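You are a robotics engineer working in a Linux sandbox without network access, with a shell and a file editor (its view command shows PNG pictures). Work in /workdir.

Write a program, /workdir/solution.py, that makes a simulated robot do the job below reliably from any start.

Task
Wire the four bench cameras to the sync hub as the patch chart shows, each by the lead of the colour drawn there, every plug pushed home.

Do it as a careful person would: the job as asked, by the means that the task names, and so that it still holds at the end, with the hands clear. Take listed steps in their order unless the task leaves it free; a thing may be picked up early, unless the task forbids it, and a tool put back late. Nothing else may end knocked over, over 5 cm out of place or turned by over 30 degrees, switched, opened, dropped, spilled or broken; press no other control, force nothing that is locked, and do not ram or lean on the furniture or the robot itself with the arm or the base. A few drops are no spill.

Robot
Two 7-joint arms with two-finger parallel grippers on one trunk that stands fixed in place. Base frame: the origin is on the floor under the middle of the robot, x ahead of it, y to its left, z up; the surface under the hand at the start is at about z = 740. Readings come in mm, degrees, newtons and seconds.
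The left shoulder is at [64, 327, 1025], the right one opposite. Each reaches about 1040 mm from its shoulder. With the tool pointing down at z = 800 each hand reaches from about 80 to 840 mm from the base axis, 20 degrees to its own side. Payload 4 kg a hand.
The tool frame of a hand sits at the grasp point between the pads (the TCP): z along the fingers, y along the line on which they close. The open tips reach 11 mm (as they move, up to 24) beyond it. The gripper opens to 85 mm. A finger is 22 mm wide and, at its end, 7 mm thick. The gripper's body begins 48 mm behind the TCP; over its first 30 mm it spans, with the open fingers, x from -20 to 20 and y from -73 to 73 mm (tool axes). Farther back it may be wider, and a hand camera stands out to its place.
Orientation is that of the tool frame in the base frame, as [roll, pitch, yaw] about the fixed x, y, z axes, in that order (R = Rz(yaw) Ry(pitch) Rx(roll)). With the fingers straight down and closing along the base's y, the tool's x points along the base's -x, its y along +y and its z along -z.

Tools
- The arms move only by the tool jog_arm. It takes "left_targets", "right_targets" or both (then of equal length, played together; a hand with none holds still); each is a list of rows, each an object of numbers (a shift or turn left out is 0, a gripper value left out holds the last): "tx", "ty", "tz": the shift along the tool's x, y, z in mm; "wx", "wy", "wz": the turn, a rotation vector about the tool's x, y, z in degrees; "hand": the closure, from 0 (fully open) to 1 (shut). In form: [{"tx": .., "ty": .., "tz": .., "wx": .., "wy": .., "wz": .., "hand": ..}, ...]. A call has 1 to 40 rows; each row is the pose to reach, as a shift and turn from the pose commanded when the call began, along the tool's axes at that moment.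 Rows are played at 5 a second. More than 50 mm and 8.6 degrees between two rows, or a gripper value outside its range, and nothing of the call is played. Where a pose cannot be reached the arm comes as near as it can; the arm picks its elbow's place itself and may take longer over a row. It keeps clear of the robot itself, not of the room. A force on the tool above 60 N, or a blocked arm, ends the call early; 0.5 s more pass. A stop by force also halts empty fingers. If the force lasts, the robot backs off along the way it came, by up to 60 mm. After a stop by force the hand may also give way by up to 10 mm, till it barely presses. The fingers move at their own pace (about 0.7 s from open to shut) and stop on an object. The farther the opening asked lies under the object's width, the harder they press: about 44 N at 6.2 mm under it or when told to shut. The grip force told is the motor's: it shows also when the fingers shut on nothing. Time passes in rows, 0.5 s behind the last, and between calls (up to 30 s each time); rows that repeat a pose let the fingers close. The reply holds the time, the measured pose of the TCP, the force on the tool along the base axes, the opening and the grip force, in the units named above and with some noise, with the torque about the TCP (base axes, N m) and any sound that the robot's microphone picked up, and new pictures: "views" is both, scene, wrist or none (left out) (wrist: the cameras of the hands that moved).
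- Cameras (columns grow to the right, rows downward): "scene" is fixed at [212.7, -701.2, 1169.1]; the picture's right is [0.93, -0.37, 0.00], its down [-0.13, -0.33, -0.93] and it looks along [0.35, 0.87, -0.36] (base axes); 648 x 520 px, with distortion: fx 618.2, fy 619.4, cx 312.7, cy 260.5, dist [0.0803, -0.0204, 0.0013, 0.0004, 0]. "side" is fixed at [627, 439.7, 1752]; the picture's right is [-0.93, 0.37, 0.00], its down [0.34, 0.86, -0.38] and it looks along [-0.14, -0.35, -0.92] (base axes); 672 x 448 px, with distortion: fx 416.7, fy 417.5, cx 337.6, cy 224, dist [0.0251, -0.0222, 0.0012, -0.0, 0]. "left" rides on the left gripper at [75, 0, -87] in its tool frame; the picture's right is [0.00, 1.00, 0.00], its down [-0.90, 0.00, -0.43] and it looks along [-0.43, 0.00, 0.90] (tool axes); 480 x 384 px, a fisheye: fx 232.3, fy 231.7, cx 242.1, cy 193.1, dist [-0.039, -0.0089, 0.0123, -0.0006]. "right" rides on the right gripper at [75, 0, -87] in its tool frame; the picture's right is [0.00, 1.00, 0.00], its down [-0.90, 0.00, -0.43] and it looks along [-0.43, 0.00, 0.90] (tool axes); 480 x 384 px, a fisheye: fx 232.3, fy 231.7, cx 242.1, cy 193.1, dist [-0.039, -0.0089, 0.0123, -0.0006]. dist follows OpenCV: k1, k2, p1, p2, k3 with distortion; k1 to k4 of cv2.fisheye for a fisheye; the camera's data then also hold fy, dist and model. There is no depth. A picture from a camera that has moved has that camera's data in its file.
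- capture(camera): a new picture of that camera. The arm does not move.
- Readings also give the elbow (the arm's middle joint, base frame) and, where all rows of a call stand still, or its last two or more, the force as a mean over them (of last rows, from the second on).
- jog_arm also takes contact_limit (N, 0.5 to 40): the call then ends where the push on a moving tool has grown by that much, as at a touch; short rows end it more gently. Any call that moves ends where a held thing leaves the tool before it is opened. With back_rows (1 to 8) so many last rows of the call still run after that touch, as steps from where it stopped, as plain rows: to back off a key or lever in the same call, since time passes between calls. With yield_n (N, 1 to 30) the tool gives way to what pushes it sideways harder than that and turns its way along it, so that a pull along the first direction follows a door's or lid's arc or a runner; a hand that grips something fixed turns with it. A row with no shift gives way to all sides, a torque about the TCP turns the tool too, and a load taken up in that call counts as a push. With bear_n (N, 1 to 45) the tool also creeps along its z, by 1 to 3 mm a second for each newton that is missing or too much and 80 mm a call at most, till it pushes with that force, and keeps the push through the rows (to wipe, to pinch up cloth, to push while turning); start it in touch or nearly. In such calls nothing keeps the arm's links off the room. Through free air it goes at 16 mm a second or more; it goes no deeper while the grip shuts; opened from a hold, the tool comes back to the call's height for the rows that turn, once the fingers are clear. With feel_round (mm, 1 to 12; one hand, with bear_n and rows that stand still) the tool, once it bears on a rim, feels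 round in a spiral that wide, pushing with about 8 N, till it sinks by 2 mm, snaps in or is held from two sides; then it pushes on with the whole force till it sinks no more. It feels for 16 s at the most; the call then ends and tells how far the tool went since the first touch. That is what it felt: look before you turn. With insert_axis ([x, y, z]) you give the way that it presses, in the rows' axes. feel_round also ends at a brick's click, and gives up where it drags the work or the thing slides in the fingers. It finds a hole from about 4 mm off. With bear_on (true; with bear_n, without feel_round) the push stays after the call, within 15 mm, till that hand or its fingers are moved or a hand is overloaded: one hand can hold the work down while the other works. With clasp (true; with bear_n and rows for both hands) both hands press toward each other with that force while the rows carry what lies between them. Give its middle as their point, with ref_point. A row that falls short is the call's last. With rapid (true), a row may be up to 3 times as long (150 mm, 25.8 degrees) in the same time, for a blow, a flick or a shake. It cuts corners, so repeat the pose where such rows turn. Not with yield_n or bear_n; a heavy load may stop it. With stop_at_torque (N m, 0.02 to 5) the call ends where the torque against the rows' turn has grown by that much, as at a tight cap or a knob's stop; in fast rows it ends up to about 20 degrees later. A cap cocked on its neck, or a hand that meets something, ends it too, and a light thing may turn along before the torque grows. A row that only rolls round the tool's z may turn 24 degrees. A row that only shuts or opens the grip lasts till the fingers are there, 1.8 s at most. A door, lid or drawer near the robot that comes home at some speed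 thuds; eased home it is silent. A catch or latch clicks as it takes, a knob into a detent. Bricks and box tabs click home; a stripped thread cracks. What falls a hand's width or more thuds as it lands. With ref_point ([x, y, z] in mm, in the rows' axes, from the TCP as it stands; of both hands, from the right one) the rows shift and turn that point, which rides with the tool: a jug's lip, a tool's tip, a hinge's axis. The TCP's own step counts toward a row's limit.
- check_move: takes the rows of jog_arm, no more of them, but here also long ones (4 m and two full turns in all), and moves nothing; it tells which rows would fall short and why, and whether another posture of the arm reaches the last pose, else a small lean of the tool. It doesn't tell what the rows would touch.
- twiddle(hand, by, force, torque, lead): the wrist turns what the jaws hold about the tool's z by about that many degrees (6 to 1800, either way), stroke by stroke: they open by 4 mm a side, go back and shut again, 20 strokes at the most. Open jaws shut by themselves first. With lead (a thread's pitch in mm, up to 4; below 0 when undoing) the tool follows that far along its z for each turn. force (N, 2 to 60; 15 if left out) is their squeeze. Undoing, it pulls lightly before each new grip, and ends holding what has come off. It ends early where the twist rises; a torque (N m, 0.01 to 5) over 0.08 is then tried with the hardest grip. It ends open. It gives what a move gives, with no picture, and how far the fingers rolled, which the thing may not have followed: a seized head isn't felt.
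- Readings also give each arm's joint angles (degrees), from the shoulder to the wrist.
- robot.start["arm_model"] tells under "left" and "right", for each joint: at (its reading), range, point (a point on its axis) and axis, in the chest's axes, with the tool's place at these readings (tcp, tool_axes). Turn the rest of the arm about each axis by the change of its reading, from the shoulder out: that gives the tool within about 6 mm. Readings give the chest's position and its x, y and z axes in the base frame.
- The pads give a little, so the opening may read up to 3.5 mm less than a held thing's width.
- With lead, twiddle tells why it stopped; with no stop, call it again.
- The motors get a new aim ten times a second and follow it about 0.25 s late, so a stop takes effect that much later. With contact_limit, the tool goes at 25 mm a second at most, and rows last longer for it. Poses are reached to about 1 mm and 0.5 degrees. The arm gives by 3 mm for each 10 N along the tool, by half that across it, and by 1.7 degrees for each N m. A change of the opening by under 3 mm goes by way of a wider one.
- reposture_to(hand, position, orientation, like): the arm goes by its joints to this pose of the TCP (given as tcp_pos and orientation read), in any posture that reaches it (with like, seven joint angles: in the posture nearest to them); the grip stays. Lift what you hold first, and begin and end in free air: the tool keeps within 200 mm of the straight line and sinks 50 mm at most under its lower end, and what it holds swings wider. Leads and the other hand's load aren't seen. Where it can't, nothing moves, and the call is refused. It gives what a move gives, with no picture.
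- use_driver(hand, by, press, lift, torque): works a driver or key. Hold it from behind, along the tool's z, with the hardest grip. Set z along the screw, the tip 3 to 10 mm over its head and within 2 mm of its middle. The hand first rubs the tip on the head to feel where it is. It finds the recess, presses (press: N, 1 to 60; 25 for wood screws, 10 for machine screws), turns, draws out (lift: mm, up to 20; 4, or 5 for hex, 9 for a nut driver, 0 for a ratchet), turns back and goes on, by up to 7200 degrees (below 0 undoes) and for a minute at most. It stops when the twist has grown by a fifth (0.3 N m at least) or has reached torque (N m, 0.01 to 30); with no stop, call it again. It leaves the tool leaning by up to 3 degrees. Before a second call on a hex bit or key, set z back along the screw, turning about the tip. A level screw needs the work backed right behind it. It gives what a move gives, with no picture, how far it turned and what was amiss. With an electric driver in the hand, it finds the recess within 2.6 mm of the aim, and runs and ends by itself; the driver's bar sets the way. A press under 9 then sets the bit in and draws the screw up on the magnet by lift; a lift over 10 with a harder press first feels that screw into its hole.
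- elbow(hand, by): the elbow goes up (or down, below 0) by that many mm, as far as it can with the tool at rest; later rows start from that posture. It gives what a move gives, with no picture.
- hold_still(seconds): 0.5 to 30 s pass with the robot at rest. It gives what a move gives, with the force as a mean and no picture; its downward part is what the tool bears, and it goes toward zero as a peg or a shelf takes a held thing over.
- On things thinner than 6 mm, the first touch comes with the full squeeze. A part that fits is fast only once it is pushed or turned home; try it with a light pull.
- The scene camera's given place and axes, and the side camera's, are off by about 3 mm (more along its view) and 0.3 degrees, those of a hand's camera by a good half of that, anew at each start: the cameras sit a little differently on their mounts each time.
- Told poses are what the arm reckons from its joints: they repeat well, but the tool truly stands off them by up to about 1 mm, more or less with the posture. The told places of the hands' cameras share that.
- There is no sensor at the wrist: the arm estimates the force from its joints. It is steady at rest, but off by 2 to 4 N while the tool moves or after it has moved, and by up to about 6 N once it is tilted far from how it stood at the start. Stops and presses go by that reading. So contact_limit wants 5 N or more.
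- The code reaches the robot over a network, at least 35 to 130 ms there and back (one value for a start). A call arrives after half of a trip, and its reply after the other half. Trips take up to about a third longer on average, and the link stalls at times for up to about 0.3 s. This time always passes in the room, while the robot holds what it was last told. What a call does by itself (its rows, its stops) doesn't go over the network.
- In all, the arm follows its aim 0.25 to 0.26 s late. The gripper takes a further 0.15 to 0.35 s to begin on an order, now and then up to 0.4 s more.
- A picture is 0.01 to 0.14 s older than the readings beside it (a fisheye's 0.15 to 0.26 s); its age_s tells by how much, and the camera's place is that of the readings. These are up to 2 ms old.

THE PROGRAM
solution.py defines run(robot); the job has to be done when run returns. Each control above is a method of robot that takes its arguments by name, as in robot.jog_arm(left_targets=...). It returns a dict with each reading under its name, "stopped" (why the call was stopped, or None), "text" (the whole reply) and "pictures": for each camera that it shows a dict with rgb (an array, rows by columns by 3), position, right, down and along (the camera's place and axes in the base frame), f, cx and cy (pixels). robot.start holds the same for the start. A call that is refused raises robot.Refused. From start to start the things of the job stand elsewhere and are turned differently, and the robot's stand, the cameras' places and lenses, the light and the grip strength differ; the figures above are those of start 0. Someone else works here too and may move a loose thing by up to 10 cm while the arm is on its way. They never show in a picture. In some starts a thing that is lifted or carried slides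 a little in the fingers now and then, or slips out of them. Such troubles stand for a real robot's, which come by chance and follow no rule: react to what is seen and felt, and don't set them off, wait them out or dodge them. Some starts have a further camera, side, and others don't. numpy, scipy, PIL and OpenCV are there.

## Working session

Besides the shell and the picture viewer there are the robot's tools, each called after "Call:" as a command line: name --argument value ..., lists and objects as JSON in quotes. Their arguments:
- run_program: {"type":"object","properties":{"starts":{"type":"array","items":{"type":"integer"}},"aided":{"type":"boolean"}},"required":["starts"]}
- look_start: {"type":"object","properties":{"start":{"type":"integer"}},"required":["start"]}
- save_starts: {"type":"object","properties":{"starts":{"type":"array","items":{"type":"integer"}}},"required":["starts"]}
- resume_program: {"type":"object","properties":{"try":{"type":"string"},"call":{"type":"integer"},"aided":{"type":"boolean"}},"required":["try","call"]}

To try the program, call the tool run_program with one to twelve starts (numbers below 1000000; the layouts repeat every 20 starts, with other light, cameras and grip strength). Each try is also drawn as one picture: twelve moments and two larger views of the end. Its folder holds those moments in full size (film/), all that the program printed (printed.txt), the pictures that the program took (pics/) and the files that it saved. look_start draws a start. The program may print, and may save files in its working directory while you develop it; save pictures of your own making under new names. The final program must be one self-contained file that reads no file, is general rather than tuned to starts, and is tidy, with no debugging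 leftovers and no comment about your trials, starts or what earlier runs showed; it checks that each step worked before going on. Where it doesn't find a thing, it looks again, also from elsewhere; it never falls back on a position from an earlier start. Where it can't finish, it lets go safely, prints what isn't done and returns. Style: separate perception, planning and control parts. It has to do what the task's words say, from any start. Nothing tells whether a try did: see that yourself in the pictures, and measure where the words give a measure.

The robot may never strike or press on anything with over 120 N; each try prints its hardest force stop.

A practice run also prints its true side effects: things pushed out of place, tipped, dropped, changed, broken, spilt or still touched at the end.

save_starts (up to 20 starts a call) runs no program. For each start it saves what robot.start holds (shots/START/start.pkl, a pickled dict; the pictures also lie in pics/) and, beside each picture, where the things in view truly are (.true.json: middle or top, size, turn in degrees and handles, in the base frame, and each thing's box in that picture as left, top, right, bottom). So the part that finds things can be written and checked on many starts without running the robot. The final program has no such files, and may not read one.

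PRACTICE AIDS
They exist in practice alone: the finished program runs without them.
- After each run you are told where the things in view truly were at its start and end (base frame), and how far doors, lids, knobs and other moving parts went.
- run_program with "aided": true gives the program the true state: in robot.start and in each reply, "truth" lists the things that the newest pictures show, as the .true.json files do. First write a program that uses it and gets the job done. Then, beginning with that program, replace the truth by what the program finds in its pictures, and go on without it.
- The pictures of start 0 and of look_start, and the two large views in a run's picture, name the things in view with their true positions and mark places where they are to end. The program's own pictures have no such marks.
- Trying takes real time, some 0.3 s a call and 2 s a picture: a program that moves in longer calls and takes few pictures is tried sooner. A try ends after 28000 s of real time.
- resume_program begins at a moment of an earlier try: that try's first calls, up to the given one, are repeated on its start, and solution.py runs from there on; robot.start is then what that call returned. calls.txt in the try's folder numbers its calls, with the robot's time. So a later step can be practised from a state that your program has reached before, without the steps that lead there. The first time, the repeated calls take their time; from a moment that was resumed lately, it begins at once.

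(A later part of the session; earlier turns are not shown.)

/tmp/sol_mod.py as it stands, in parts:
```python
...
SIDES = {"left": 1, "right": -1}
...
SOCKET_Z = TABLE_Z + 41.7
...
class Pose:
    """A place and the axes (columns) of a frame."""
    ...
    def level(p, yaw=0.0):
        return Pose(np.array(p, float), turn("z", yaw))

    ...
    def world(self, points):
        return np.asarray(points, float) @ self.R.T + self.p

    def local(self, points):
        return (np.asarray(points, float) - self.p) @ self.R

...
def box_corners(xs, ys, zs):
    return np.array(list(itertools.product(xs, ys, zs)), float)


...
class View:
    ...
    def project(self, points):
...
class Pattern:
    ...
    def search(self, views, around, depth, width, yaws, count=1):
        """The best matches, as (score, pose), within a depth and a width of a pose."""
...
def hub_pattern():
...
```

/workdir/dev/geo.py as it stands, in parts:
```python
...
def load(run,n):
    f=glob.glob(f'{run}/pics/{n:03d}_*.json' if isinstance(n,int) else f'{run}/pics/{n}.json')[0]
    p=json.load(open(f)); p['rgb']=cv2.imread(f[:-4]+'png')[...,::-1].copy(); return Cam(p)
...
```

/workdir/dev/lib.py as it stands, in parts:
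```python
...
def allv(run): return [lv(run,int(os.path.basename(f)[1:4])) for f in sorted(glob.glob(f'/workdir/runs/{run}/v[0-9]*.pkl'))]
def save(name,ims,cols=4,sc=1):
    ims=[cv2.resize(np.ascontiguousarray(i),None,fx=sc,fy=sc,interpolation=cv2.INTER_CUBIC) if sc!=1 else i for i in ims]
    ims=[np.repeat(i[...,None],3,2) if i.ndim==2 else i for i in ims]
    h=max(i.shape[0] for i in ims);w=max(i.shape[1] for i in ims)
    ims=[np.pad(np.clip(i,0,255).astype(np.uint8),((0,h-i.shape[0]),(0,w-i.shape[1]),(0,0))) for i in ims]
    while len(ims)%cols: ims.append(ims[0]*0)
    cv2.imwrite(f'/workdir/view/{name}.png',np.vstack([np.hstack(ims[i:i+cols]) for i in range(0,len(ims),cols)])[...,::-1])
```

View /workdir/view/a.png

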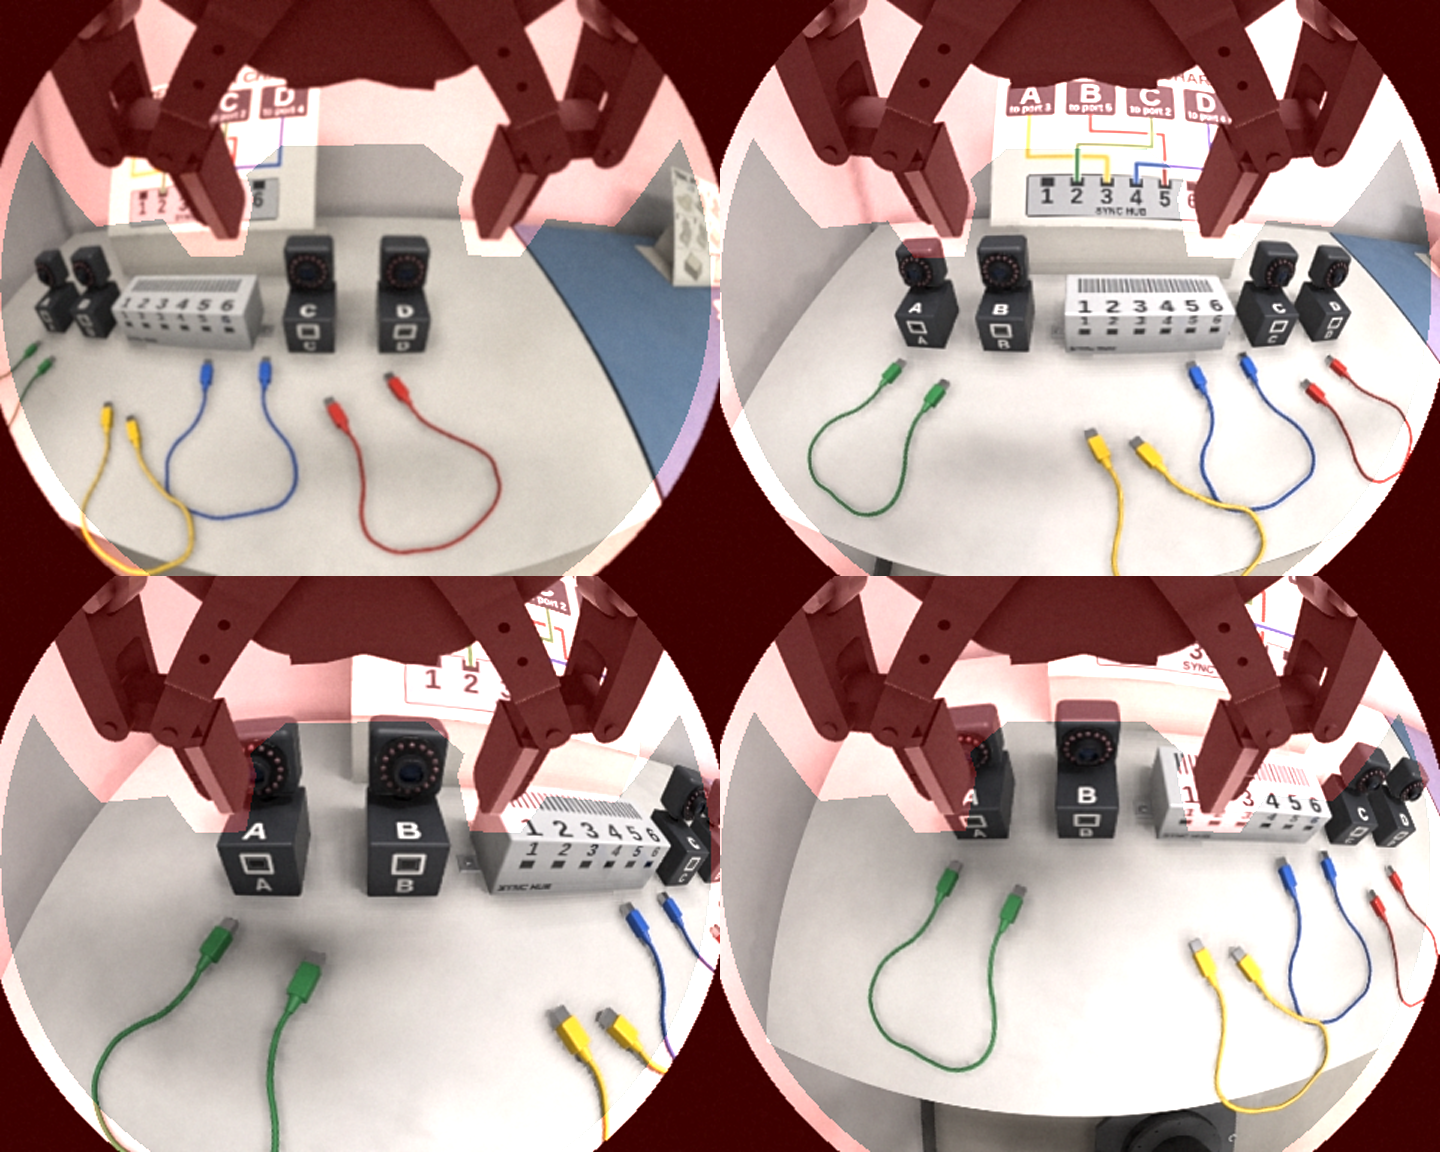

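```bash
cd /workdir/dev; cat > t2.py <<'EOF'
from lib import *
ims=[]
for s in (2,6,7,9):
    V=allv(f'006_start{s}')
    for v in V[:2]:
        d=pickle.load(open(f'/workdir/runs/006_start{s}/v{v.n:03d}.pkl','rb'))['pic']
        print(s,v.side,v.focal,v.centre,v.dist,v.fisheye,d.get('age_s'),v.tool.local(v.told.p),v.rgb.shape, (v.tool.R.T@v.told.R)[:,2])
    for v in V:
        if v.n in(1,2,3,6): 
            sc,hub=hub_pattern().search([v],Pose.level([640,0,SOCKET_Z]),190,330,(0,))[0]
            print('   ',v.n,v.side,round(sc,2),hub.p,hub.yaw,v.told.p)
    ims+=[(v.rgb*1.3)[::-1,::-1] for v in (V[0],V[1],V[2],V[5])]
save('a',ims,4,1)
EOF
python3 t2.py
```

```text
2 left [232.3 231.7] [242.1 193.1] [-0.04 -0.01  0.01 -0.  ] True 0.178 [ 74.83  -0.39 -88.04] (384, 480, 3) [-0.43 -0.    0.9 ]
2 right [232.3 231.7] [242.1 193.1] [-0.04 -0.01  0.01 -0.  ] True 0.228 [ 75.68   1.   -87.57] (384, 480, 3) [-0.43 -0.    0.9 ]
    1 left 0.87 [609.75 -21.75 781.7 ] -0.0 [ 349.3  169.8 1081.5]
    2 right 0.85 [603.75 -23.25 781.7 ] -0.5 [ 349.4 -168.9 1080.2]
    3 right 0.81 [603.75 -25.49 781.7 ] -0.5 [ 412.5 -250.   971.5]
    6 left 0.74 [611.25 -23.25 781.7 ] -0.0 [417.  209.5 972.7]
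6 left [232.3 231.7] [242.1 193.1] [-0.04 -0.01  0.01 -0.  ] True 0.212 [ 74.32  -0.05 -88.02] (384, 480, 3) [-0.43 -0.    0.9 ]
6 right [232.3 231.7] [242.1 193.1] [-0.04 -0.01  0.01 -0.  ] True 0.232 [ 75.03  -0.75 -87.77] (384, 480, 3) [-0.43 -0.    0.9 ]
    1 left 0.87 [562.5 -19.5 781.7] -0.0 [ 350.   170.6 1081.9]
    2 right 0.84 [556.5 -22.5 781.7] -0.5 [ 349.4 -170.9 1080.4]
    3 right 0.82 [556.5 -24.  781.7] -0.5 [ 364.9 -250.4  971.9]
    6 left 0.77 [561.  -19.5 781.7] -0.0 [369.2 210.8 972.6]
7 left [232.3 231.7] [242.1 193.1] [-0.04 -0.01  0.01 -0.  ] True 0.181 [ 74.47  -0.05 -88.07] (384, 480, 3) [-0.43 -0.    0.9 ]
7 right [232.3 231.7] [242.1 193.1] [-0.04 -0.01  0.01 -0.  ] True 0.168 [ 74.24   1.08 -87.39] (384, 480, 3) [-0.43 -0.    0.9 ]
    1 left 0.81 [559.5 -28.5 781.7] -0.0 [ 349.4  170.3 1081.4]
    2 right 0.84 [560.25 -19.5  781.7 ] -0.0 [ 351.  -168.6 1081.1]
    3 right 0.87 [561.   -18.75 781.7 ] -0.0 [ 369.3 -252.9  971.6]
    6 left 0.71 [562.51 -30.75 781.7 ] -1.0 [368.9 205.1 972.9]
9 right [232.3 231.7] [242.1 193.1] [-0.04 -0.01  0.01 -0.  ] True 0.162 [ 75.76   0.13 -88.19] (384, 480, 3) [-0.43 -0.    0.9 ]
9 left [232.3 231.7] [242.1 193.1] [-0.04 -0.01  0.01 -0.  ] True 0.174 [ 74.81  -0.08 -88.17] (384, 480, 3) [-0.43  0.    0.9 ]
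    1 right 0.85 [703.5  27.  781.7] -0.0 [ 349.2 -169.8 1080.3]
    2 left 0.86 [710.25  24.75 781.7 ] -0.0 [ 349.6  169.7 1081.2]
    3 left 0.71 [711.   21.  781.7] -0.5 [517.2 259.3 972.1]
    6 right 0.81 [706.5  27.  781.7] -0.5 [ 512.7 -201.2  971.7]
```

View /workdir/view/a.png

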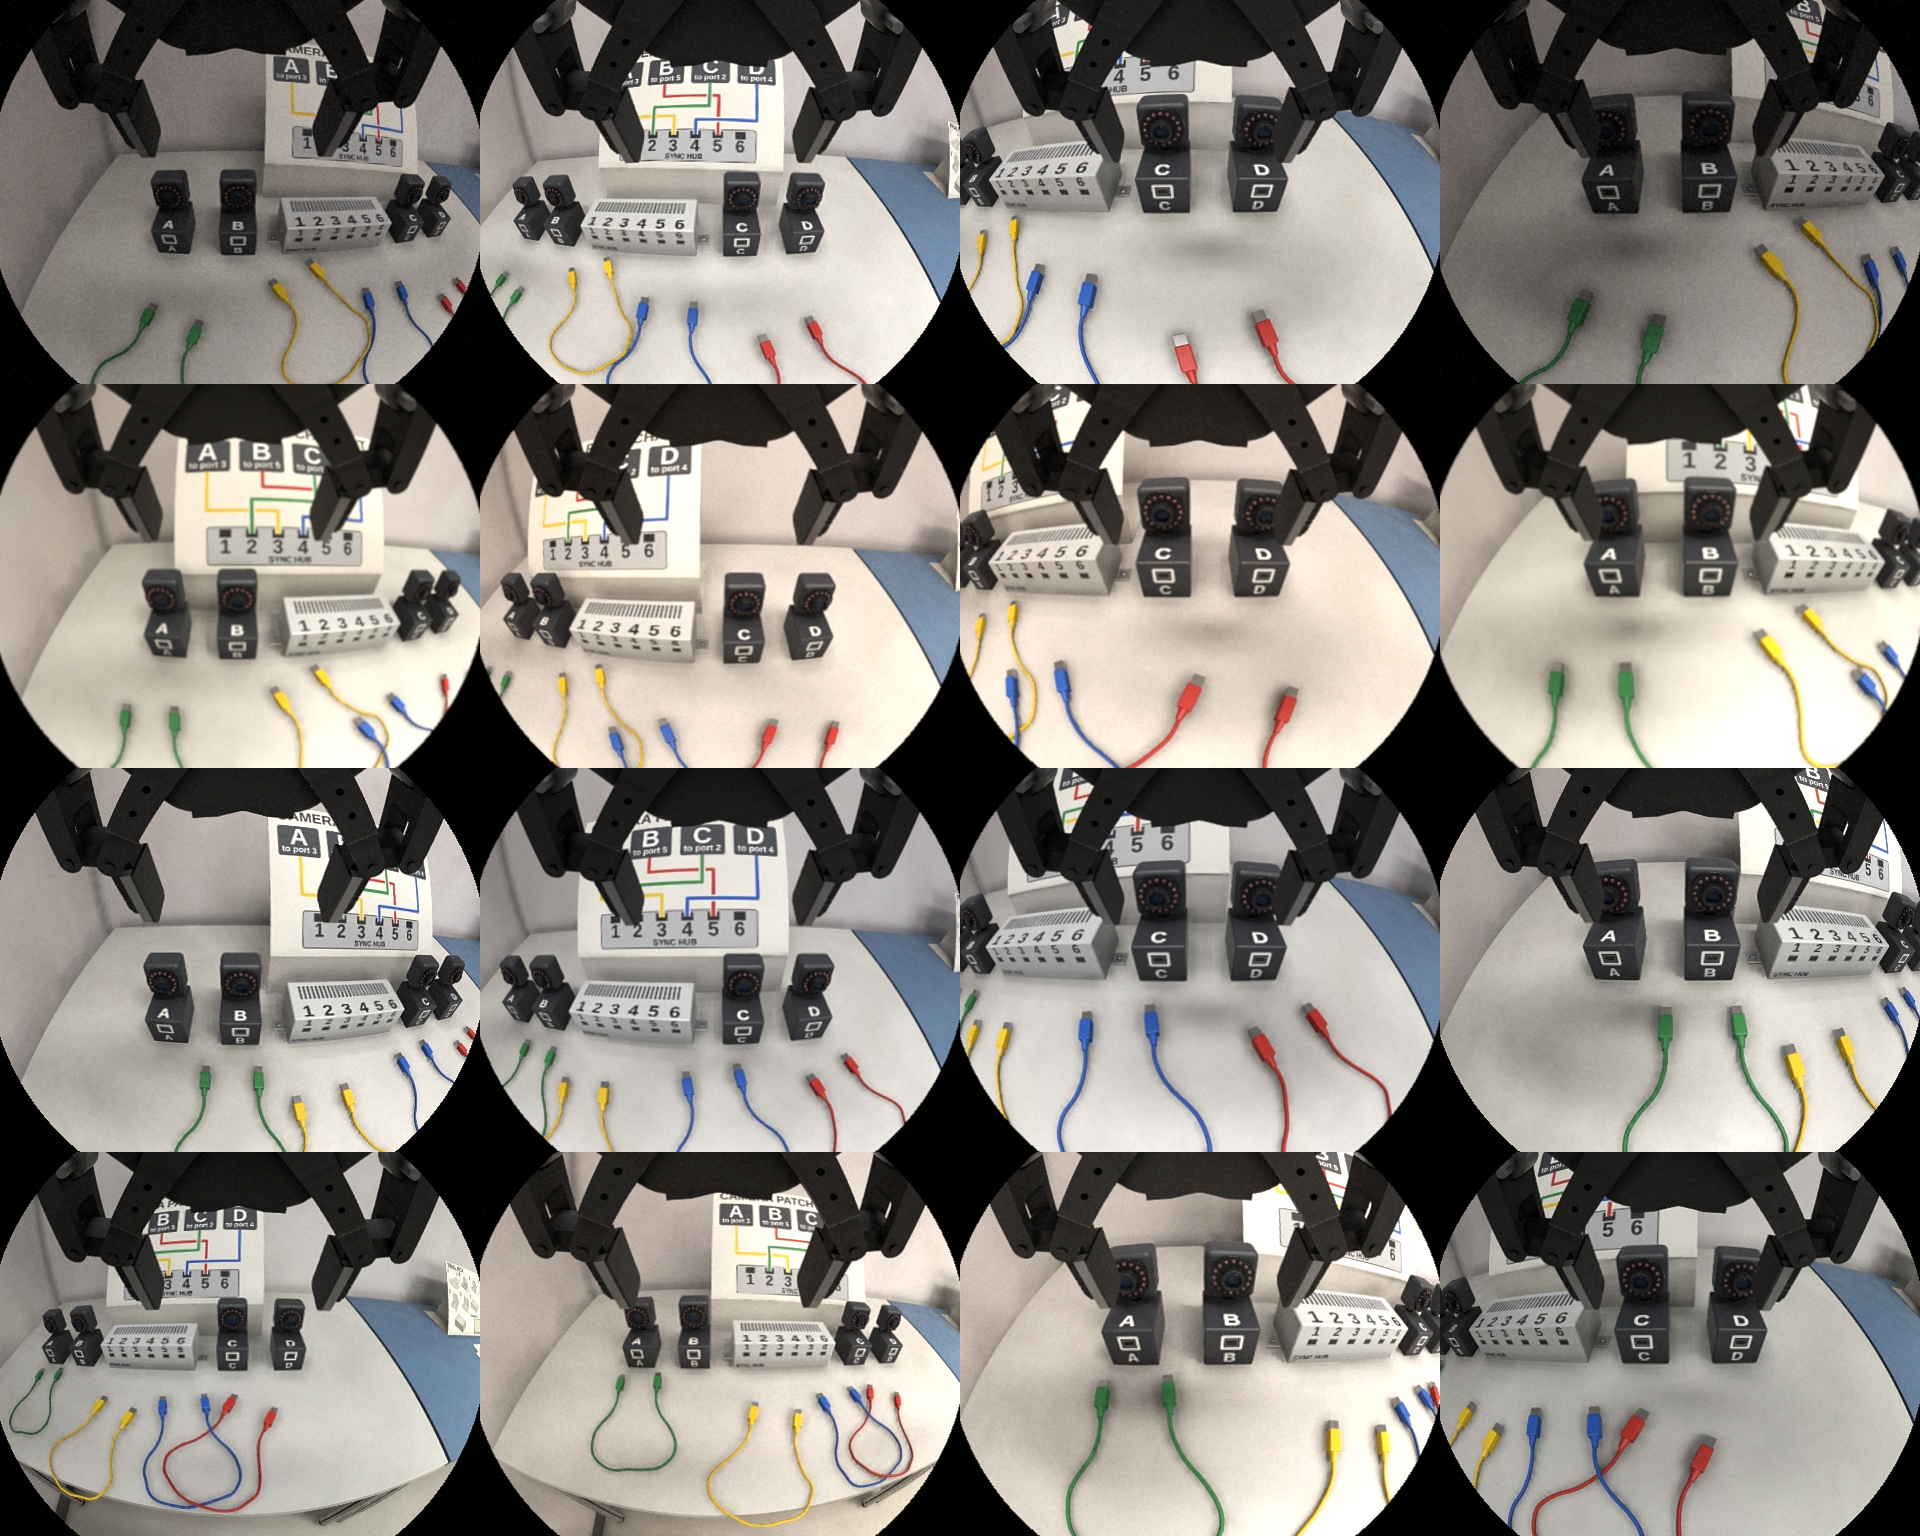

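```bash
cd /workdir/dev; cat > t3.py <<'EOF'
from lib import *
st=pickle.load(open('../shots/0/start.pkl','rb'))
for s in SIDES:
    m=st['arm_model'][s]
    for k in m: print(s,k,np.array(m[k]).round(2).tolist())
for s in range(20):
    st=pickle.load(open(f'../shots/{s}/start.pkl','rb'))
    T={}
    for f in glob.glob(f'../shots/{s}/pics/*.true.json'):
        j=json.load(open(f))
        for t in (j if isinstance(j,list) else j.get('things',j)): T[t['name']]=t
    if s==0: print(list(T.values())[:3])
    print(s,np.round(st['left_joint angles']).astype(int).tolist(),np.round(st['right_joint angles']).astype(int).tolist(),np.round(st['left_tcp_pos']),np.round(st['right_tcp_pos']))
V=allv('006_start7')
for v in V: print(v.side,v.tool.local(v.told.p),Rotation.from_matrix(v.tool.R.T@v.told.R).as_euler('xyz',degrees=True))
EOF
python3 t3.py; cat truth.py
```

```text
left at [126.09, -41.85, 77.48, 91.65, 41.07, 96.99, 133.37]
left range [[-175.0, 175.0], [-126.0, 126.0], [-175.0, 175.0], [2.0, 145.0], [-175.0, 175.0], [-117.0, 117.0], [-175.0, 175.0]]
left point [[60.0, 330.0, -128.4], [64.3, 326.8, 0.0], [152.2, 436.5, 156.7], [231.0, 547.0, 317.6], [369.3, 393.8, 347.4], [441.5, 317.4, 360.4], [441.6, 317.2, 193.0]]
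left axis [[0.0, 0.0, -1.0], [0.81, -0.59, 0.0], [0.39, 0.54, 0.74], [0.6, 0.46, -0.65], [0.68, -0.72, 0.12], [0.73, 0.69, 0.0], [0.0, -0.0, -1.0]]
import json,glob,pickle,cv2,numpy as np
names=set()
for i in range(20):
    seen={}
    for f in glob.glob(f'shots/{i}/pics/*.true.json'):
        for t in json.load(open(f))['things']:
            names.add(t['name'])
            if 'plug' in t['name']: seen[(t['name'],tuple(t['centre']))]=t
    print(i,' | '.join(f"{k[0][0]} {int(k[1][0])},{int(k[1][1])},{int(k[1][2])} {int(t['yaw']+90)} t{t['tilt']}" for k,t in sorted(seen.items())))
print(names)
S=[pickle.load(open(f'shots/{i}/start.pkl','rb')) for i in range(20)]
for k in range(2):
    ims=[cv2.resize(S[i]['pictures']['side']['rgb'],(672,448)) for i in range(k*9,k*9+9)]
    cv2.imwrite(f'view/side{k}.png',np.vstack([np.hstack(ims[:3]),np.hstack(ims[3:6]),np.hstack(ims[6:])])[...,::-1])Traceback (most recent call last):
  File "/workdir/dev/t3.py", line 5, in <module>
    for k in m: print(s,k,np.array(m[k]).round(2).tolist())
                          ~~~~~~~~~~~~~~~~~~~~^^^
numpy._core._exceptions._UFuncOutputCastingError: Cannot cast ufunc 'multiply' output from dtype('float64') to dtype('bool') with casting rule 'same_kind'
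```

```bash
cd /workdir/dev; sed -i 's/np.array(m\[k\]).round(2).tolist()/np.array(m[k],float).round(2).tolist()/' t3.py; python3 t3.py | tail -n +5; cd ..; python3 dev/truth.py
```

```text
left slides [0.0, 0.0, 0.0, 0.0, 0.0, 0.0, 0.0]
left tcp [441.9, 317.1, 50.9]
left tool_axes [[-1.0, -0.0, -0.0], [-0.0, 1.0, -0.0], [0.0, -0.0, -1.0]]
right at [13.32, 21.09, -25.42, 76.74, 8.94, 84.1, 141.81]
right range [[-175.0, 175.0], [-126.0, 126.0], [-175.0, 175.0], [2.0, 145.0], [-175.0, 175.0], [-117.0, 117.0], [-175.0, 175.0]]
right point [[60.0, -330.0, -128.4], [61.2, -335.2, 0.0], [136.4, -324.0, 196.3], [206.3, -301.5, 393.6], [365.5, -168.5, 373.2], [448.2, -103.2, 362.4], [448.2, -103.1, 194.9]]
right axis [[0.0, 0.0, 1.0], [-0.23, 0.97, 0.0], [-0.35, -0.08, -0.93], [-0.6, 0.79, 0.15], [-0.78, -0.61, 0.1], [-0.62, 0.79, 0.0], [-0.0, -0.0, 1.0]]
right slides [0.0, 0.0, 0.0, 0.0, 0.0, 0.0, 0.0]
right tcp [448.2, -103.0, 52.9]
right tool_axes [[-1.0, 0.0, -0.0], [0.0, 1.0, 0.0], [0.0, 0.0, -1.0]]
[{'name': 'yellow patch lead', 'centre': [402.0, 71.0, 744.0], 'corners': [[367.0, -4.0, 743.0], [424.0, 2.0, 747.0], [494.0, 141.0, 746.0], [359.0, 127.0, 742.0]], 'top_z': 747.0, 'box': [80, 77, 160, 164]}, {'name': 'yellow plug', 'centre': [506.0, 99.0, 747.0], 'size': [15.0, 13.0, 53.0], 'yaw': -55.0, 'tilt': 89, 'foot_top_z': [740.0, 753.0], 'box': [125, 154, 145, 179]}, {'name': 'red patch lead', 'centre': [470.0, -242.0, 743.0], 'corners': [[457.0, -318.0, 742.0], [576.0, -231.0, 746.0], [539.0, -160.0, 746.0], [400.0, -205.0, 742.0]], 'top_z': 746.0, 'box': [19, 127, 62, 196]}]
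0 [126, -42, 78, 92, 41, 97, 133] [13, 21, -25, 77, 9, 84, 142] [ 442.  317. 1076.] [ 448. -103. 1078.]
1 [-21, 22, -42, 92, 16, 71, 156] [22, 24, -18, 78, 7, 78, 140] [ 474.  265. 1007.] [ 454.  -69. 1037.]
2 [-5, 14, -35, 87, 8, 82, 150] [-32, 21, -72, 89, 20, 84, 139] [ 421.  184. 1079.] [ 412. -205. 1081.]
3 [6, 20, -32, 83, 11, 80, 142] [-30, 33, -68, 88, 31, 80, 140] [ 443.  124. 1054.] [ 483. -248. 1018.]
4 [-30, 24, -58, 84, 20, 84, 152] [11, 24, -30, 83, 12, 76, 138] [ 472.  268. 1068.] [ 450.  -95. 1029.]
5 [18, 23, -21, 79, 8, 79, 141] [30, 26, 54, 90, -22, 75, -153] [ 452.   85. 1046.] [ 503. -374. 1006.]
6 [0, 28, -32, 76, 15, 80, 148] [-21, 30, -58, 80, 25, 84, 144] [ 517.  168. 1037.] [ 496. -220. 1052.]
7 [-1, 30, -36, 74, 17, 82, 146] [-14, 29, -49, 78, 22, 82, 146] [ 519.  161. 1039.] [ 505. -202. 1047.]
8 [-3, 12, -30, 90, 6, 80, 153] [-32, 21, -73, 85, 20, 89, 140] [ 417.  192. 1071.] [ 411. -206. 1108.]
9 [-2, 16, -34, 84, 9, 83, 147] [-5, 19, -43, 84, 13, 82, 142] [ 429.  165. 1085.] [ 434. -152. 1073.]
10 [-15, 19, -32, 90, 10, 74, 162] [-10, 18, -47, 81, 13, 86, 143] [ 472.  270. 1028.] [ 429. -164. 1099.]
11 [-26, 38, -72, 86, 37, 82, 133] [-15, 31, -52, 82, 24, 79, 142] [ 496.  222. 1007.] [ 506. -199. 1021.]
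12 [-24, 21, -44, 89, 15, 77, 158] [0, 21, -41, 82, 14, 82, 139] [ 470.  272. 1041.] [ 441. -129. 1066.]
13 [50, 14, 62, 88, -12, 85, -168] [0, 18, -37, 80, 10, 86, 144] [ 443.  314. 1096.] [ 435. -150. 1096.]
14 [5, 29, -27, 76, 13, 78, 148] [29, 24, 53, 89, -20, 77, -153] [ 521.  153. 1022.] [ 497. -383. 1022.]
15 [-1, 19, -38, 84, 12, 81, 142] [-23, 18, -60, 85, 16, 85, 142] [ 437.  143. 1064.] [ 418. -190. 1094.]
16 [32, 41, -8, 43, 5, 96, 143] [36, 26, 72, 90, -25, 82, -142] [ 543.   -3. 1066.] [ 471. -414. 1046.]
17 [4, 19, -35, 76, 11, 88, 142] [-40, 34, -81, 84, 33, 90, 140] [ 441.  130. 1104.] [ 467. -279. 1071.]
18 [-4, 20, -24, 80, 8, 82, 160] [-20, 30, -54, 83, 24, 79, 144] [ 490.  235. 1066.] [ 497. -221. 1029.]
19 [7, 21, -31, 81, 11, 81, 141] [30, 27, 52, 88, -22, 76, -156] [ 444.  119. 1063.] [ 514. -359. 1009.]
left [ 74.47  -0.05 -88.07] [-25.38  -0.06  90.05]
right [ 74.24   1.08 -87.39] [-25.41  -0.04  90.11]
right [ 74.44   1.47 -87.59] [-25.46  -0.02  90.09]
right [ 74.5    1.02 -87.7 ] [-25.47  -0.01  90.06]
right [ 74.52   1.12 -87.07] [-25.46  -0.12  90.09]
left [ 74.76   0.4  -88.43] [-25.46  -0.03  90.08]
left [ 74.94   0.12 -88.53] [-25.47   0.01  90.04]
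left [ 74.13   0.2  -87.91] [-25.42  -0.09  90.05]
0 b 610,23,746 11 t90 | b 620,-56,746 7 t90 | g 576,347,746 -21 t90 | g 604,422,746 -21 t90 | r 560,-149,746 28 t90 | r 598,-219,746 28 t90 | y 506,99,747 35 t89 | y 516,150,746 23 t90
1 b 486,-68,747 -12 t87 | b 513,15,746 -9 t90 | g 500,373,746 0 t90 | g 500,453,746 0 t90 | r 474,-197,746 -22 t90 | r 505,-123,746 -20 t90 | y 476,146,746 23 t90 | y 505,73,747 20 t87
2 b 486,-132,746 -1 t90 | b 488,-52,746 -1 t90 | g 451,233,746 -16 t90 | g 473,310,746 -16 t90 | r 427,-240,746 15 t90 | r 448,-317,746 15 t90 | y 528,103,746 28 t90 | y 566,32,746 28 t90
3 b 483,-108,746 13 t90 | b 503,-185,746 14 t90 | g 454,271,746 -34 t90 | g 499,337,746 -34 t90 | r 425,-259,746 12 t90 | r 441,-337,746 12 t90 | y 455,44,746 22 t90 | y 484,-32,746 21 t90
4 b 380,43,746 15 t90 | b 400,-34,746 15 t90 | g 381,380,746 14 t90 | g 401,297,747 17 t88 | r 448,-290,746 -8 t90 | r 459,-211,746 -8 t90 | y 410,249,746 6 t90 | y 419,169,746 6 t90
5 b 409,-111,747 4 t89 | b 449,-198,746 1 t90 | g 434,282,746 10 t90 | g 448,203,746 10 t90 | r 376,-399,746 -19 t90 | r 400,-323,746 -16 t90 | y 418,14,746 23 t90 | y 449,-60,746 23 t90
6 b 401,-25,747 28 t88 | b 428,-100,746 26 t90 | g 429,341,746 6 t90 | g 438,261,746 6 t90 | r 405,-338,746 -28 t90 | r 426,-243,747 -24 t90 | y 478,104,746 25 t90 | y 512,31,746 25 t90
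7 b 478,-126,746 11 t90 | b 493,-204,746 11 t90 | g 489,142,746 0 t90 | g 489,222,746 0 t90 | r 462,-325,746 20 t90 | r 489,-400,746 20 t90 | y 433,85,746 7 t90 | y 443,6,746 7 t90
8 b 534,-61,746 19 t90 | b 560,-137,746 19 t90 | g 440,207,746 -36 t90 | g 487,272,746 -36 t90 | r 542,-335,746 33 t90 | r 587,-402,746 33 t90 | y 548,-13,746 -4 t90 | y 553,67,746 -4 t90
9 b 602,-31,746 11 t90 | b 613,-112,747 12 t87 | g 655,371,746 7 t90 | g 664,292,746 7 t90 | r 580,-227,746 -26 t90 | r 613,-155,746 -25 t90 | y 567,33,746 -16 t90 | y 589,110,746 -16 t90
10 b 495,-51,746 -30 t90 | b 527,17,746 -31 t90 | g 495,268,746 -7 t90 | g 504,347,746 -7 t90 | r 559,-240,746 4 t90 | r 565,-320,746 4 t90 | y 601,133,746 -4 t90 | y 605,213,746 -3 t90
11 b 644,-17,746 21 t90 | b 672,-92,746 21 t90 | g 523,278,746 -32 t90 | g 566,345,746 -32 t90 | r 622,-201,746 19 t90 | r 647,-277,746 19 t90 | y 613,95,746 -4 t90 | y 619,174,746 -4 t90
12 b 549,-48,747 7 t88 | b 551,-127,747 6 t88 | g 491,333,746 8 t90 | g 502,253,746 8 t90 | r 559,-261,746 -18 t90 | r 584,-185,746 -18 t90 | y 516,85,746 22 t90 | y 552,10,746 23 t90
13 b 574,-33,746 -25 t90 | b 609,39,746 -25 t90 | g 528,286,746 -28 t90 | g 565,357,746 -28 t90 | r 591,-113,746 10 t90 | r 605,-192,746 10 t90 | y 528,166,746 25 t90 | y 562,93,746 25 t90
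14 b 446,-126,746 6 t90 | b 453,-205,746 1 t90 | g 415,252,746 7 t90 | g 418,174,746 6 t90 | r 412,-287,746 18 t90 | r 454,-363,746 11 t90 | y 428,116,746 11 t90 | y 448,34,746 9 t90
15 b 459,-165,746 -27 t90 | b 495,-94,746 -27 t90 | g 416,250,746 -10 t90 | g 430,329,746 -10 t90 | r 484,-246,746 19 t90 | r 510,-322,746 19 t90 | y 468,168,746 14 t90 | y 487,90,746 13 t90
16 b 431,-180,746 -28 t90 | b 469,-109,746 -28 t90 | g 356,97,747 -16 t89 | g 378,172,746 -16 t90 | r 437,-332,746 14 t90 | r 457,-410,746 14 t90 | y 437,-53,747 -31 t88 | y 472,19,746 -27 t90
17 b 471,-84,746 25 t90 | b 505,-153,747 24 t88 | g 528,226,746 -25 t90 | g 562,299,746 -25 t90 | r 489,-341,746 -33 t90 | r 538,-270,746 -30 t90 | y 510,3,746 -4 t90 | y 516,83,746 -4 t90
18 b 611,-74,746 -14 t90 | b 631,4,746 -14 t90 | g 649,280,746 6 t90 | g 658,201,746 6 t90 | r 592,-201,746 7 t90 | r 602,-281,746 7 t90 | y 552,139,746 35 t90 | y 595,73,747 30 t88
19 b 546,-210,746 -3 t90 | b 551,-130,746 -3 t90 | g 584,238,746 -6 t90 | g 593,318,746 -6 t90 | r 565,-339,746 -36 t90 | r 611,-273,746 -36 t90 | y 590,56,746 -15 t90 | y 610,133,746 -15 t90
{'blue patch lead', 'green patch lead', 'patch chart', 'blue plug', 'yellow plug', 'yellow patch lead', 'red patch lead', 'red plug', 'green plug'}
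```

```bash
cd /workdir/dev; cat > t4.py <<'EOF'
from lib import *
ims=[]
for s in (0,2,6,7):
    V=allv(f'006_start{s}')
    for side in SIDES:
        vs=[v for v in V if v.side==side]
        mx=np.max([v.gray for v in vs],0)
        print(s,side,[v.opening for v in vs])
        im=mx[::-1,::-1][70:175,90:390]
        im=cv2.resize(np.sqrt(im/255)*300,None,fx=3.2,fy=3.2,interpolation=cv2.INTER_CUBIC)
        im=np.repeat(np.clip(im,0,255)[...,None],3,2).astype(np.uint8)
        v=vs[0]
        for sg in (1,-1):
            P=v.project(v.tool.world(box_corners((-11,11),(42.6*sg,49.6*sg),(11,-26))))
            for u in P:
                q=((np.array([479,383])-u-[90,70]+.5)*3.2-.5)
                cv2.circle(im,tuple(q.round().astype(int)),1,(255,0,0),-1)
        ims.append(im)
save('a',ims,2,1)
EOF
python3 t4.py
```

```text
0 left [85.2, 85.2, 85.2, 85.2]
0 right [85.2, 85.2, 85.2, 85.2]
2 left [85.2, 85.2, 85.2, 85.2]
2 right [85.2, 85.2, 85.2, 85.2]
6 left [85.1, 85.1, 85.1, 85.1]
6 right [85.1, 85.1, 85.1, 85.1]
7 left [85.1, 85.1, 85.1, 85.1]
7 right [85.1, 85.1, 85.1, 85.1]
```

View /workdir/view/a.png

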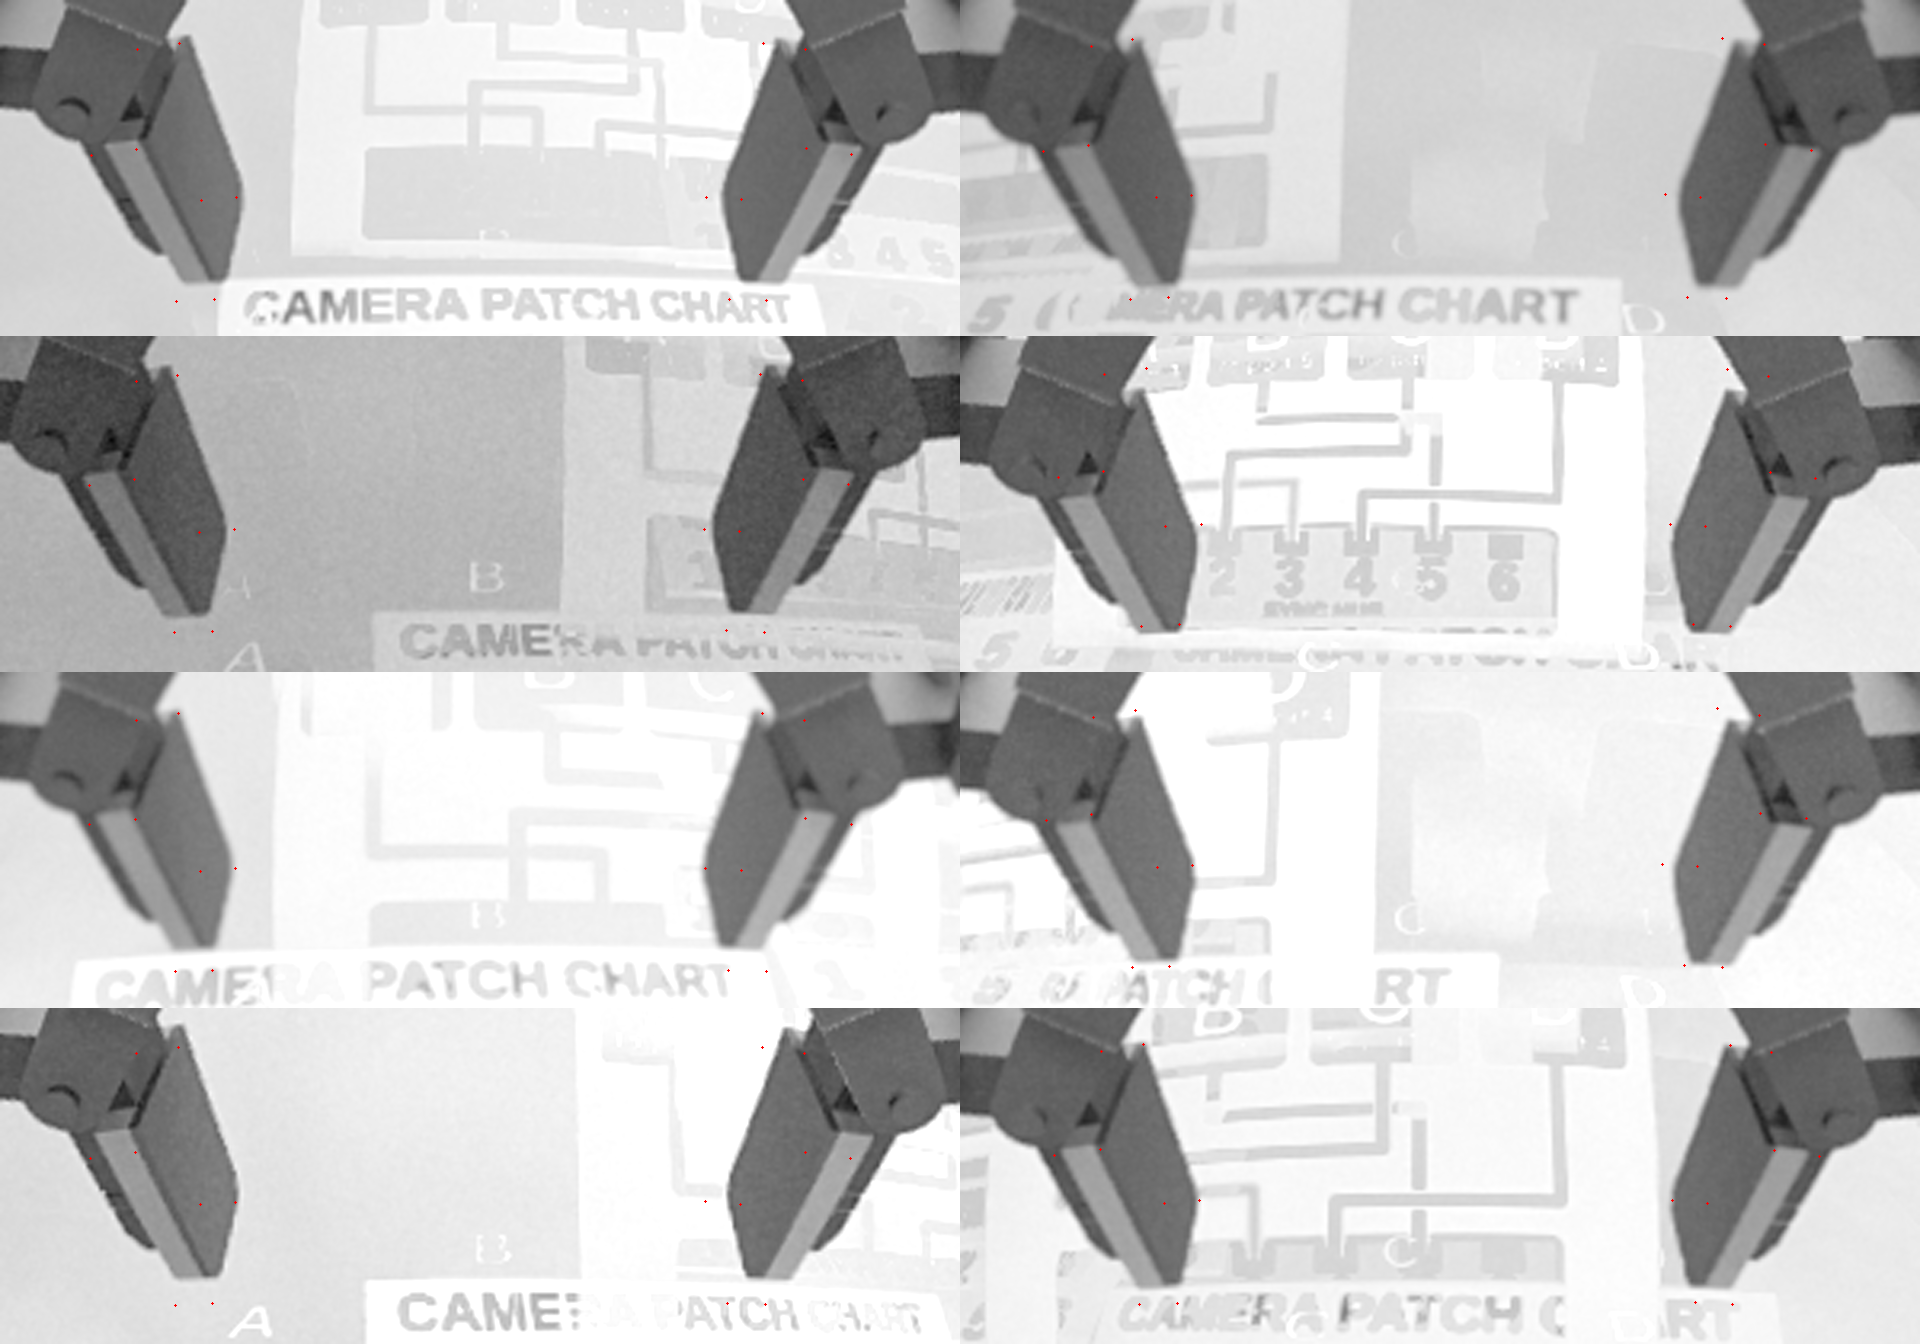

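```bash
cd /workdir; cat runs/004_start0/calls.txt | cut -c1-150 | head -70; ls runs/004_start0/pics | grep png; cat runs/004_start0/solution.py | tail -50
```

```text
1 2.5 s jog_arm
2 4.1 s jog_arm
3 4.2 s capture
4 6.3 s jog_arm
5 6.4 s capture
6 8.2 s jog_arm
7 8.3 s capture
8 10.3 s jog_arm
9 10.4 s capture
10 12.1 s jog_arm
11 12.2 s capture
12 14.0 s jog_arm
13 14.1 s capture
14 15.7 s jog_arm
15 15.7 s capture
16 16.9 s jog_arm
17 18.1 s jog_arm
18 19.3 s jog_arm
19 19.4 s capture
20 20.6 s jog_arm
21 21.7 s jog_arm
22 22.9 s jog_arm
23 24.1 s jog_arm
24 25.2 s jog_arm
25 26.4 s jog_arm
26 26.5 s capture
27 27.7 s jog_arm
28 28.9 s jog_arm
29 30.1 s jog_arm
30 31.4 s jog_arm
31 32.5 s jog_arm
32 33.7 s jog_arm
33 33.8 s capture
34 35.0 s jog_arm
35 36.2 s jog_arm
36 37.4 s jog_arm
37 38.6 s jog_arm
38 38.6 s capture
39 38.7 s capture
40 39.9 s jog_arm
41 41.1 s jog_arm
42 42.3 s jog_arm
43 43.5 s jog_arm
44 44.6 s jog_arm
45 45.8 s jog_arm
46 47.0 s jog_arm
47 48.2 s jog_arm
48 49.4 s jog_arm
49 50.5 s jog_arm
50 51.7 s jog_arm
51 52.9 s jog_arm
52 54.1 s jog_arm
53 56.7 s jog_arm
54 56.8 s capture
55 58.4 s jog_arm
56 58.5 s capture
57 59.9 s jog_arm
58 59.9 s capture
59 61.7 s jog_arm
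60 61.8 s capture
61 61.9 s capture
000_left.png
000_right.png
000_scene.png
000_side.png
003_right.png
006_right.png
008_right.png
010_right.png
013_right.png
015_right.png
017_right.png
022_right.png
030_right.png
038_right.png
044_right.png
045_scene.png
063_right.png
065_right.png
067_right.png
069_right.png
071_scene.png
        n=int(max(1,np.ceil(np.linalg.norm(d)/step),np.ceil(np.linalg.norm(w)/8)))
        rows=[]
        for i in list(range(1,n+1))+[n]*hold:
            r=dict(zip(('tx','ty','tz','wx','wy','wz'),map(float,np.r_[d,w]*i/n)))
            if hand is not None:r['hand']=hand
            rows.append(r)
        s.last=s.robot.jog_arm(**{s.side+'_targets':rows},**kw)
        s.p=np.array(p,float);s.R=R
        m,mR=s.meas()
        print(s.side,'t',s.last['t'],'want',np.round(s.p,1),'err',np.round(m-s.p,2),np.round(Rot.from_matrix(mR@R.T).as_rotvec(degrees=True),2),'F',s.last[s.side+'_contact_force'],'w',s.last[s.side+'_width'],s.last[s.side+'_grasp_force'],'M',s.last[s.side+'_moment'])
        extra=[l for l in s.last['text'].split('\n') if not l.startswith(('t:','left_','right_','chest','right joints','left joints'))]
        if extra: print('   ',extra)
        if s.last['stopped'] or np.linalg.norm(m-s.p)>12: s.p,s.R=m,mR
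        return s.last
    def cam_at(s,c,yaw,tilt,**kw):
        R=toolR(yaw,tilt); s.go(np.array(c)-R@[75,0,-87],R,hold=3,**kw)
        r=s.robot.capture(camera=s.side); return r
def fl(yaw):
    a=np.radians(yaw); return np.array([np.cos(a),np.sin(a),0]),np.array([-np.sin(a),np.cos(a),0])
Z=np.array([0,0,1.])
def pick(A,c,yaw,tilt):
    f,l=fl(yaw); t=np.radians(tilt)
    back=3+24.3*np.sin(t)+11*np.cos(t); h=24.3*np.cos(t)+11*np.sin(t)+1
    p=np.array([c[0],c[1],740+h])+f*(14.5-back)
    A.go(p+60*Z-10*f,toolR(yaw,tilt),hand=0.7,hold=2); A.robot.capture(camera=A.side)
    A.go(p+20*Z,hold=2);A.robot.capture(camera=A.side)
    A.go(p,step=10,hold=2);A.robot.capture(camera=A.side)
    A.go(p,hand=1,hold=4);A.robot.capture(camera=A.side)
    A.go(p+40*Z,step=15,hold=2);A.robot.capture(camera=A.side)
    return back,h-6.5
def run(robot):
    L=Arm(robot,'left');R=Arm(robot,'right')
    tilt=15
    R.go([560,0,900],toolR(11,tilt))
    back,up=pick(R,[610,23],11,tilt)
    f,l=fl(0)
    home=np.array([660.9,62.1,781.7])-back*f+up*Z
    R.go(home-35*f,toolR(0,tilt),step=15,hold=3);robot.capture(camera='right')
    R.go(home-18*f,step=15,hold=3);robot.capture(camera='right')
    for d in (14,13,12,11,10,9,8,7,6,5,4,3,2,1,0,-1,-2,-3,-4):
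        r=R.go(home-d*f,hold=2)
        if d in (12,6,0,-4): robot.capture(camera='right')
        if abs(r['right_contact_force'][0])>30:break
    robot.capture(camera='scene')
    for d in (-2,0,1,2,3,4,5,6,8,0,-2,-3,0):
        r=R.go(home-d*f,hold=2)
    R.go(R.p,hand=0.74,hold=4);robot.capture(camera='right')
    R.go(R.p+25*Z-5*f,step=10,hold=2);robot.capture(camera='right')
    R.go(R.p+60*Z,hold=2);robot.capture(camera='right')
    R.go([520,0,950],hand=0,hold=2);robot.capture(camera='right');robot.capture(camera='scene')
```

```bash
cd /workdir; python3 - <<'EOF'
import cv2,numpy as np
ims=[]
for n in (3,6,8,10,13,15,17,22,30,38,44,63,65,67,69):
    im=cv2.imread(f'runs/004_start0/pics/{n:03d}_right.png')[::-1,::-1][90:260,175:305]
    im=(np.sqrt(im/255)*300).clip(0,255).astype(np.uint8)
    im=cv2.resize(im,None,fx=2.9,fy=2.9,interpolation=cv2.INTER_CUBIC);cv2.putText(im,str(n),(4,14),0,.5,(0,255,255));ims.append(im)
cv2.imwrite('view/a.png',np.vstack([np.hstack(ims[i:i+5]) for i in (0,5,10)]))
EOF
```

```text
(no output)
```

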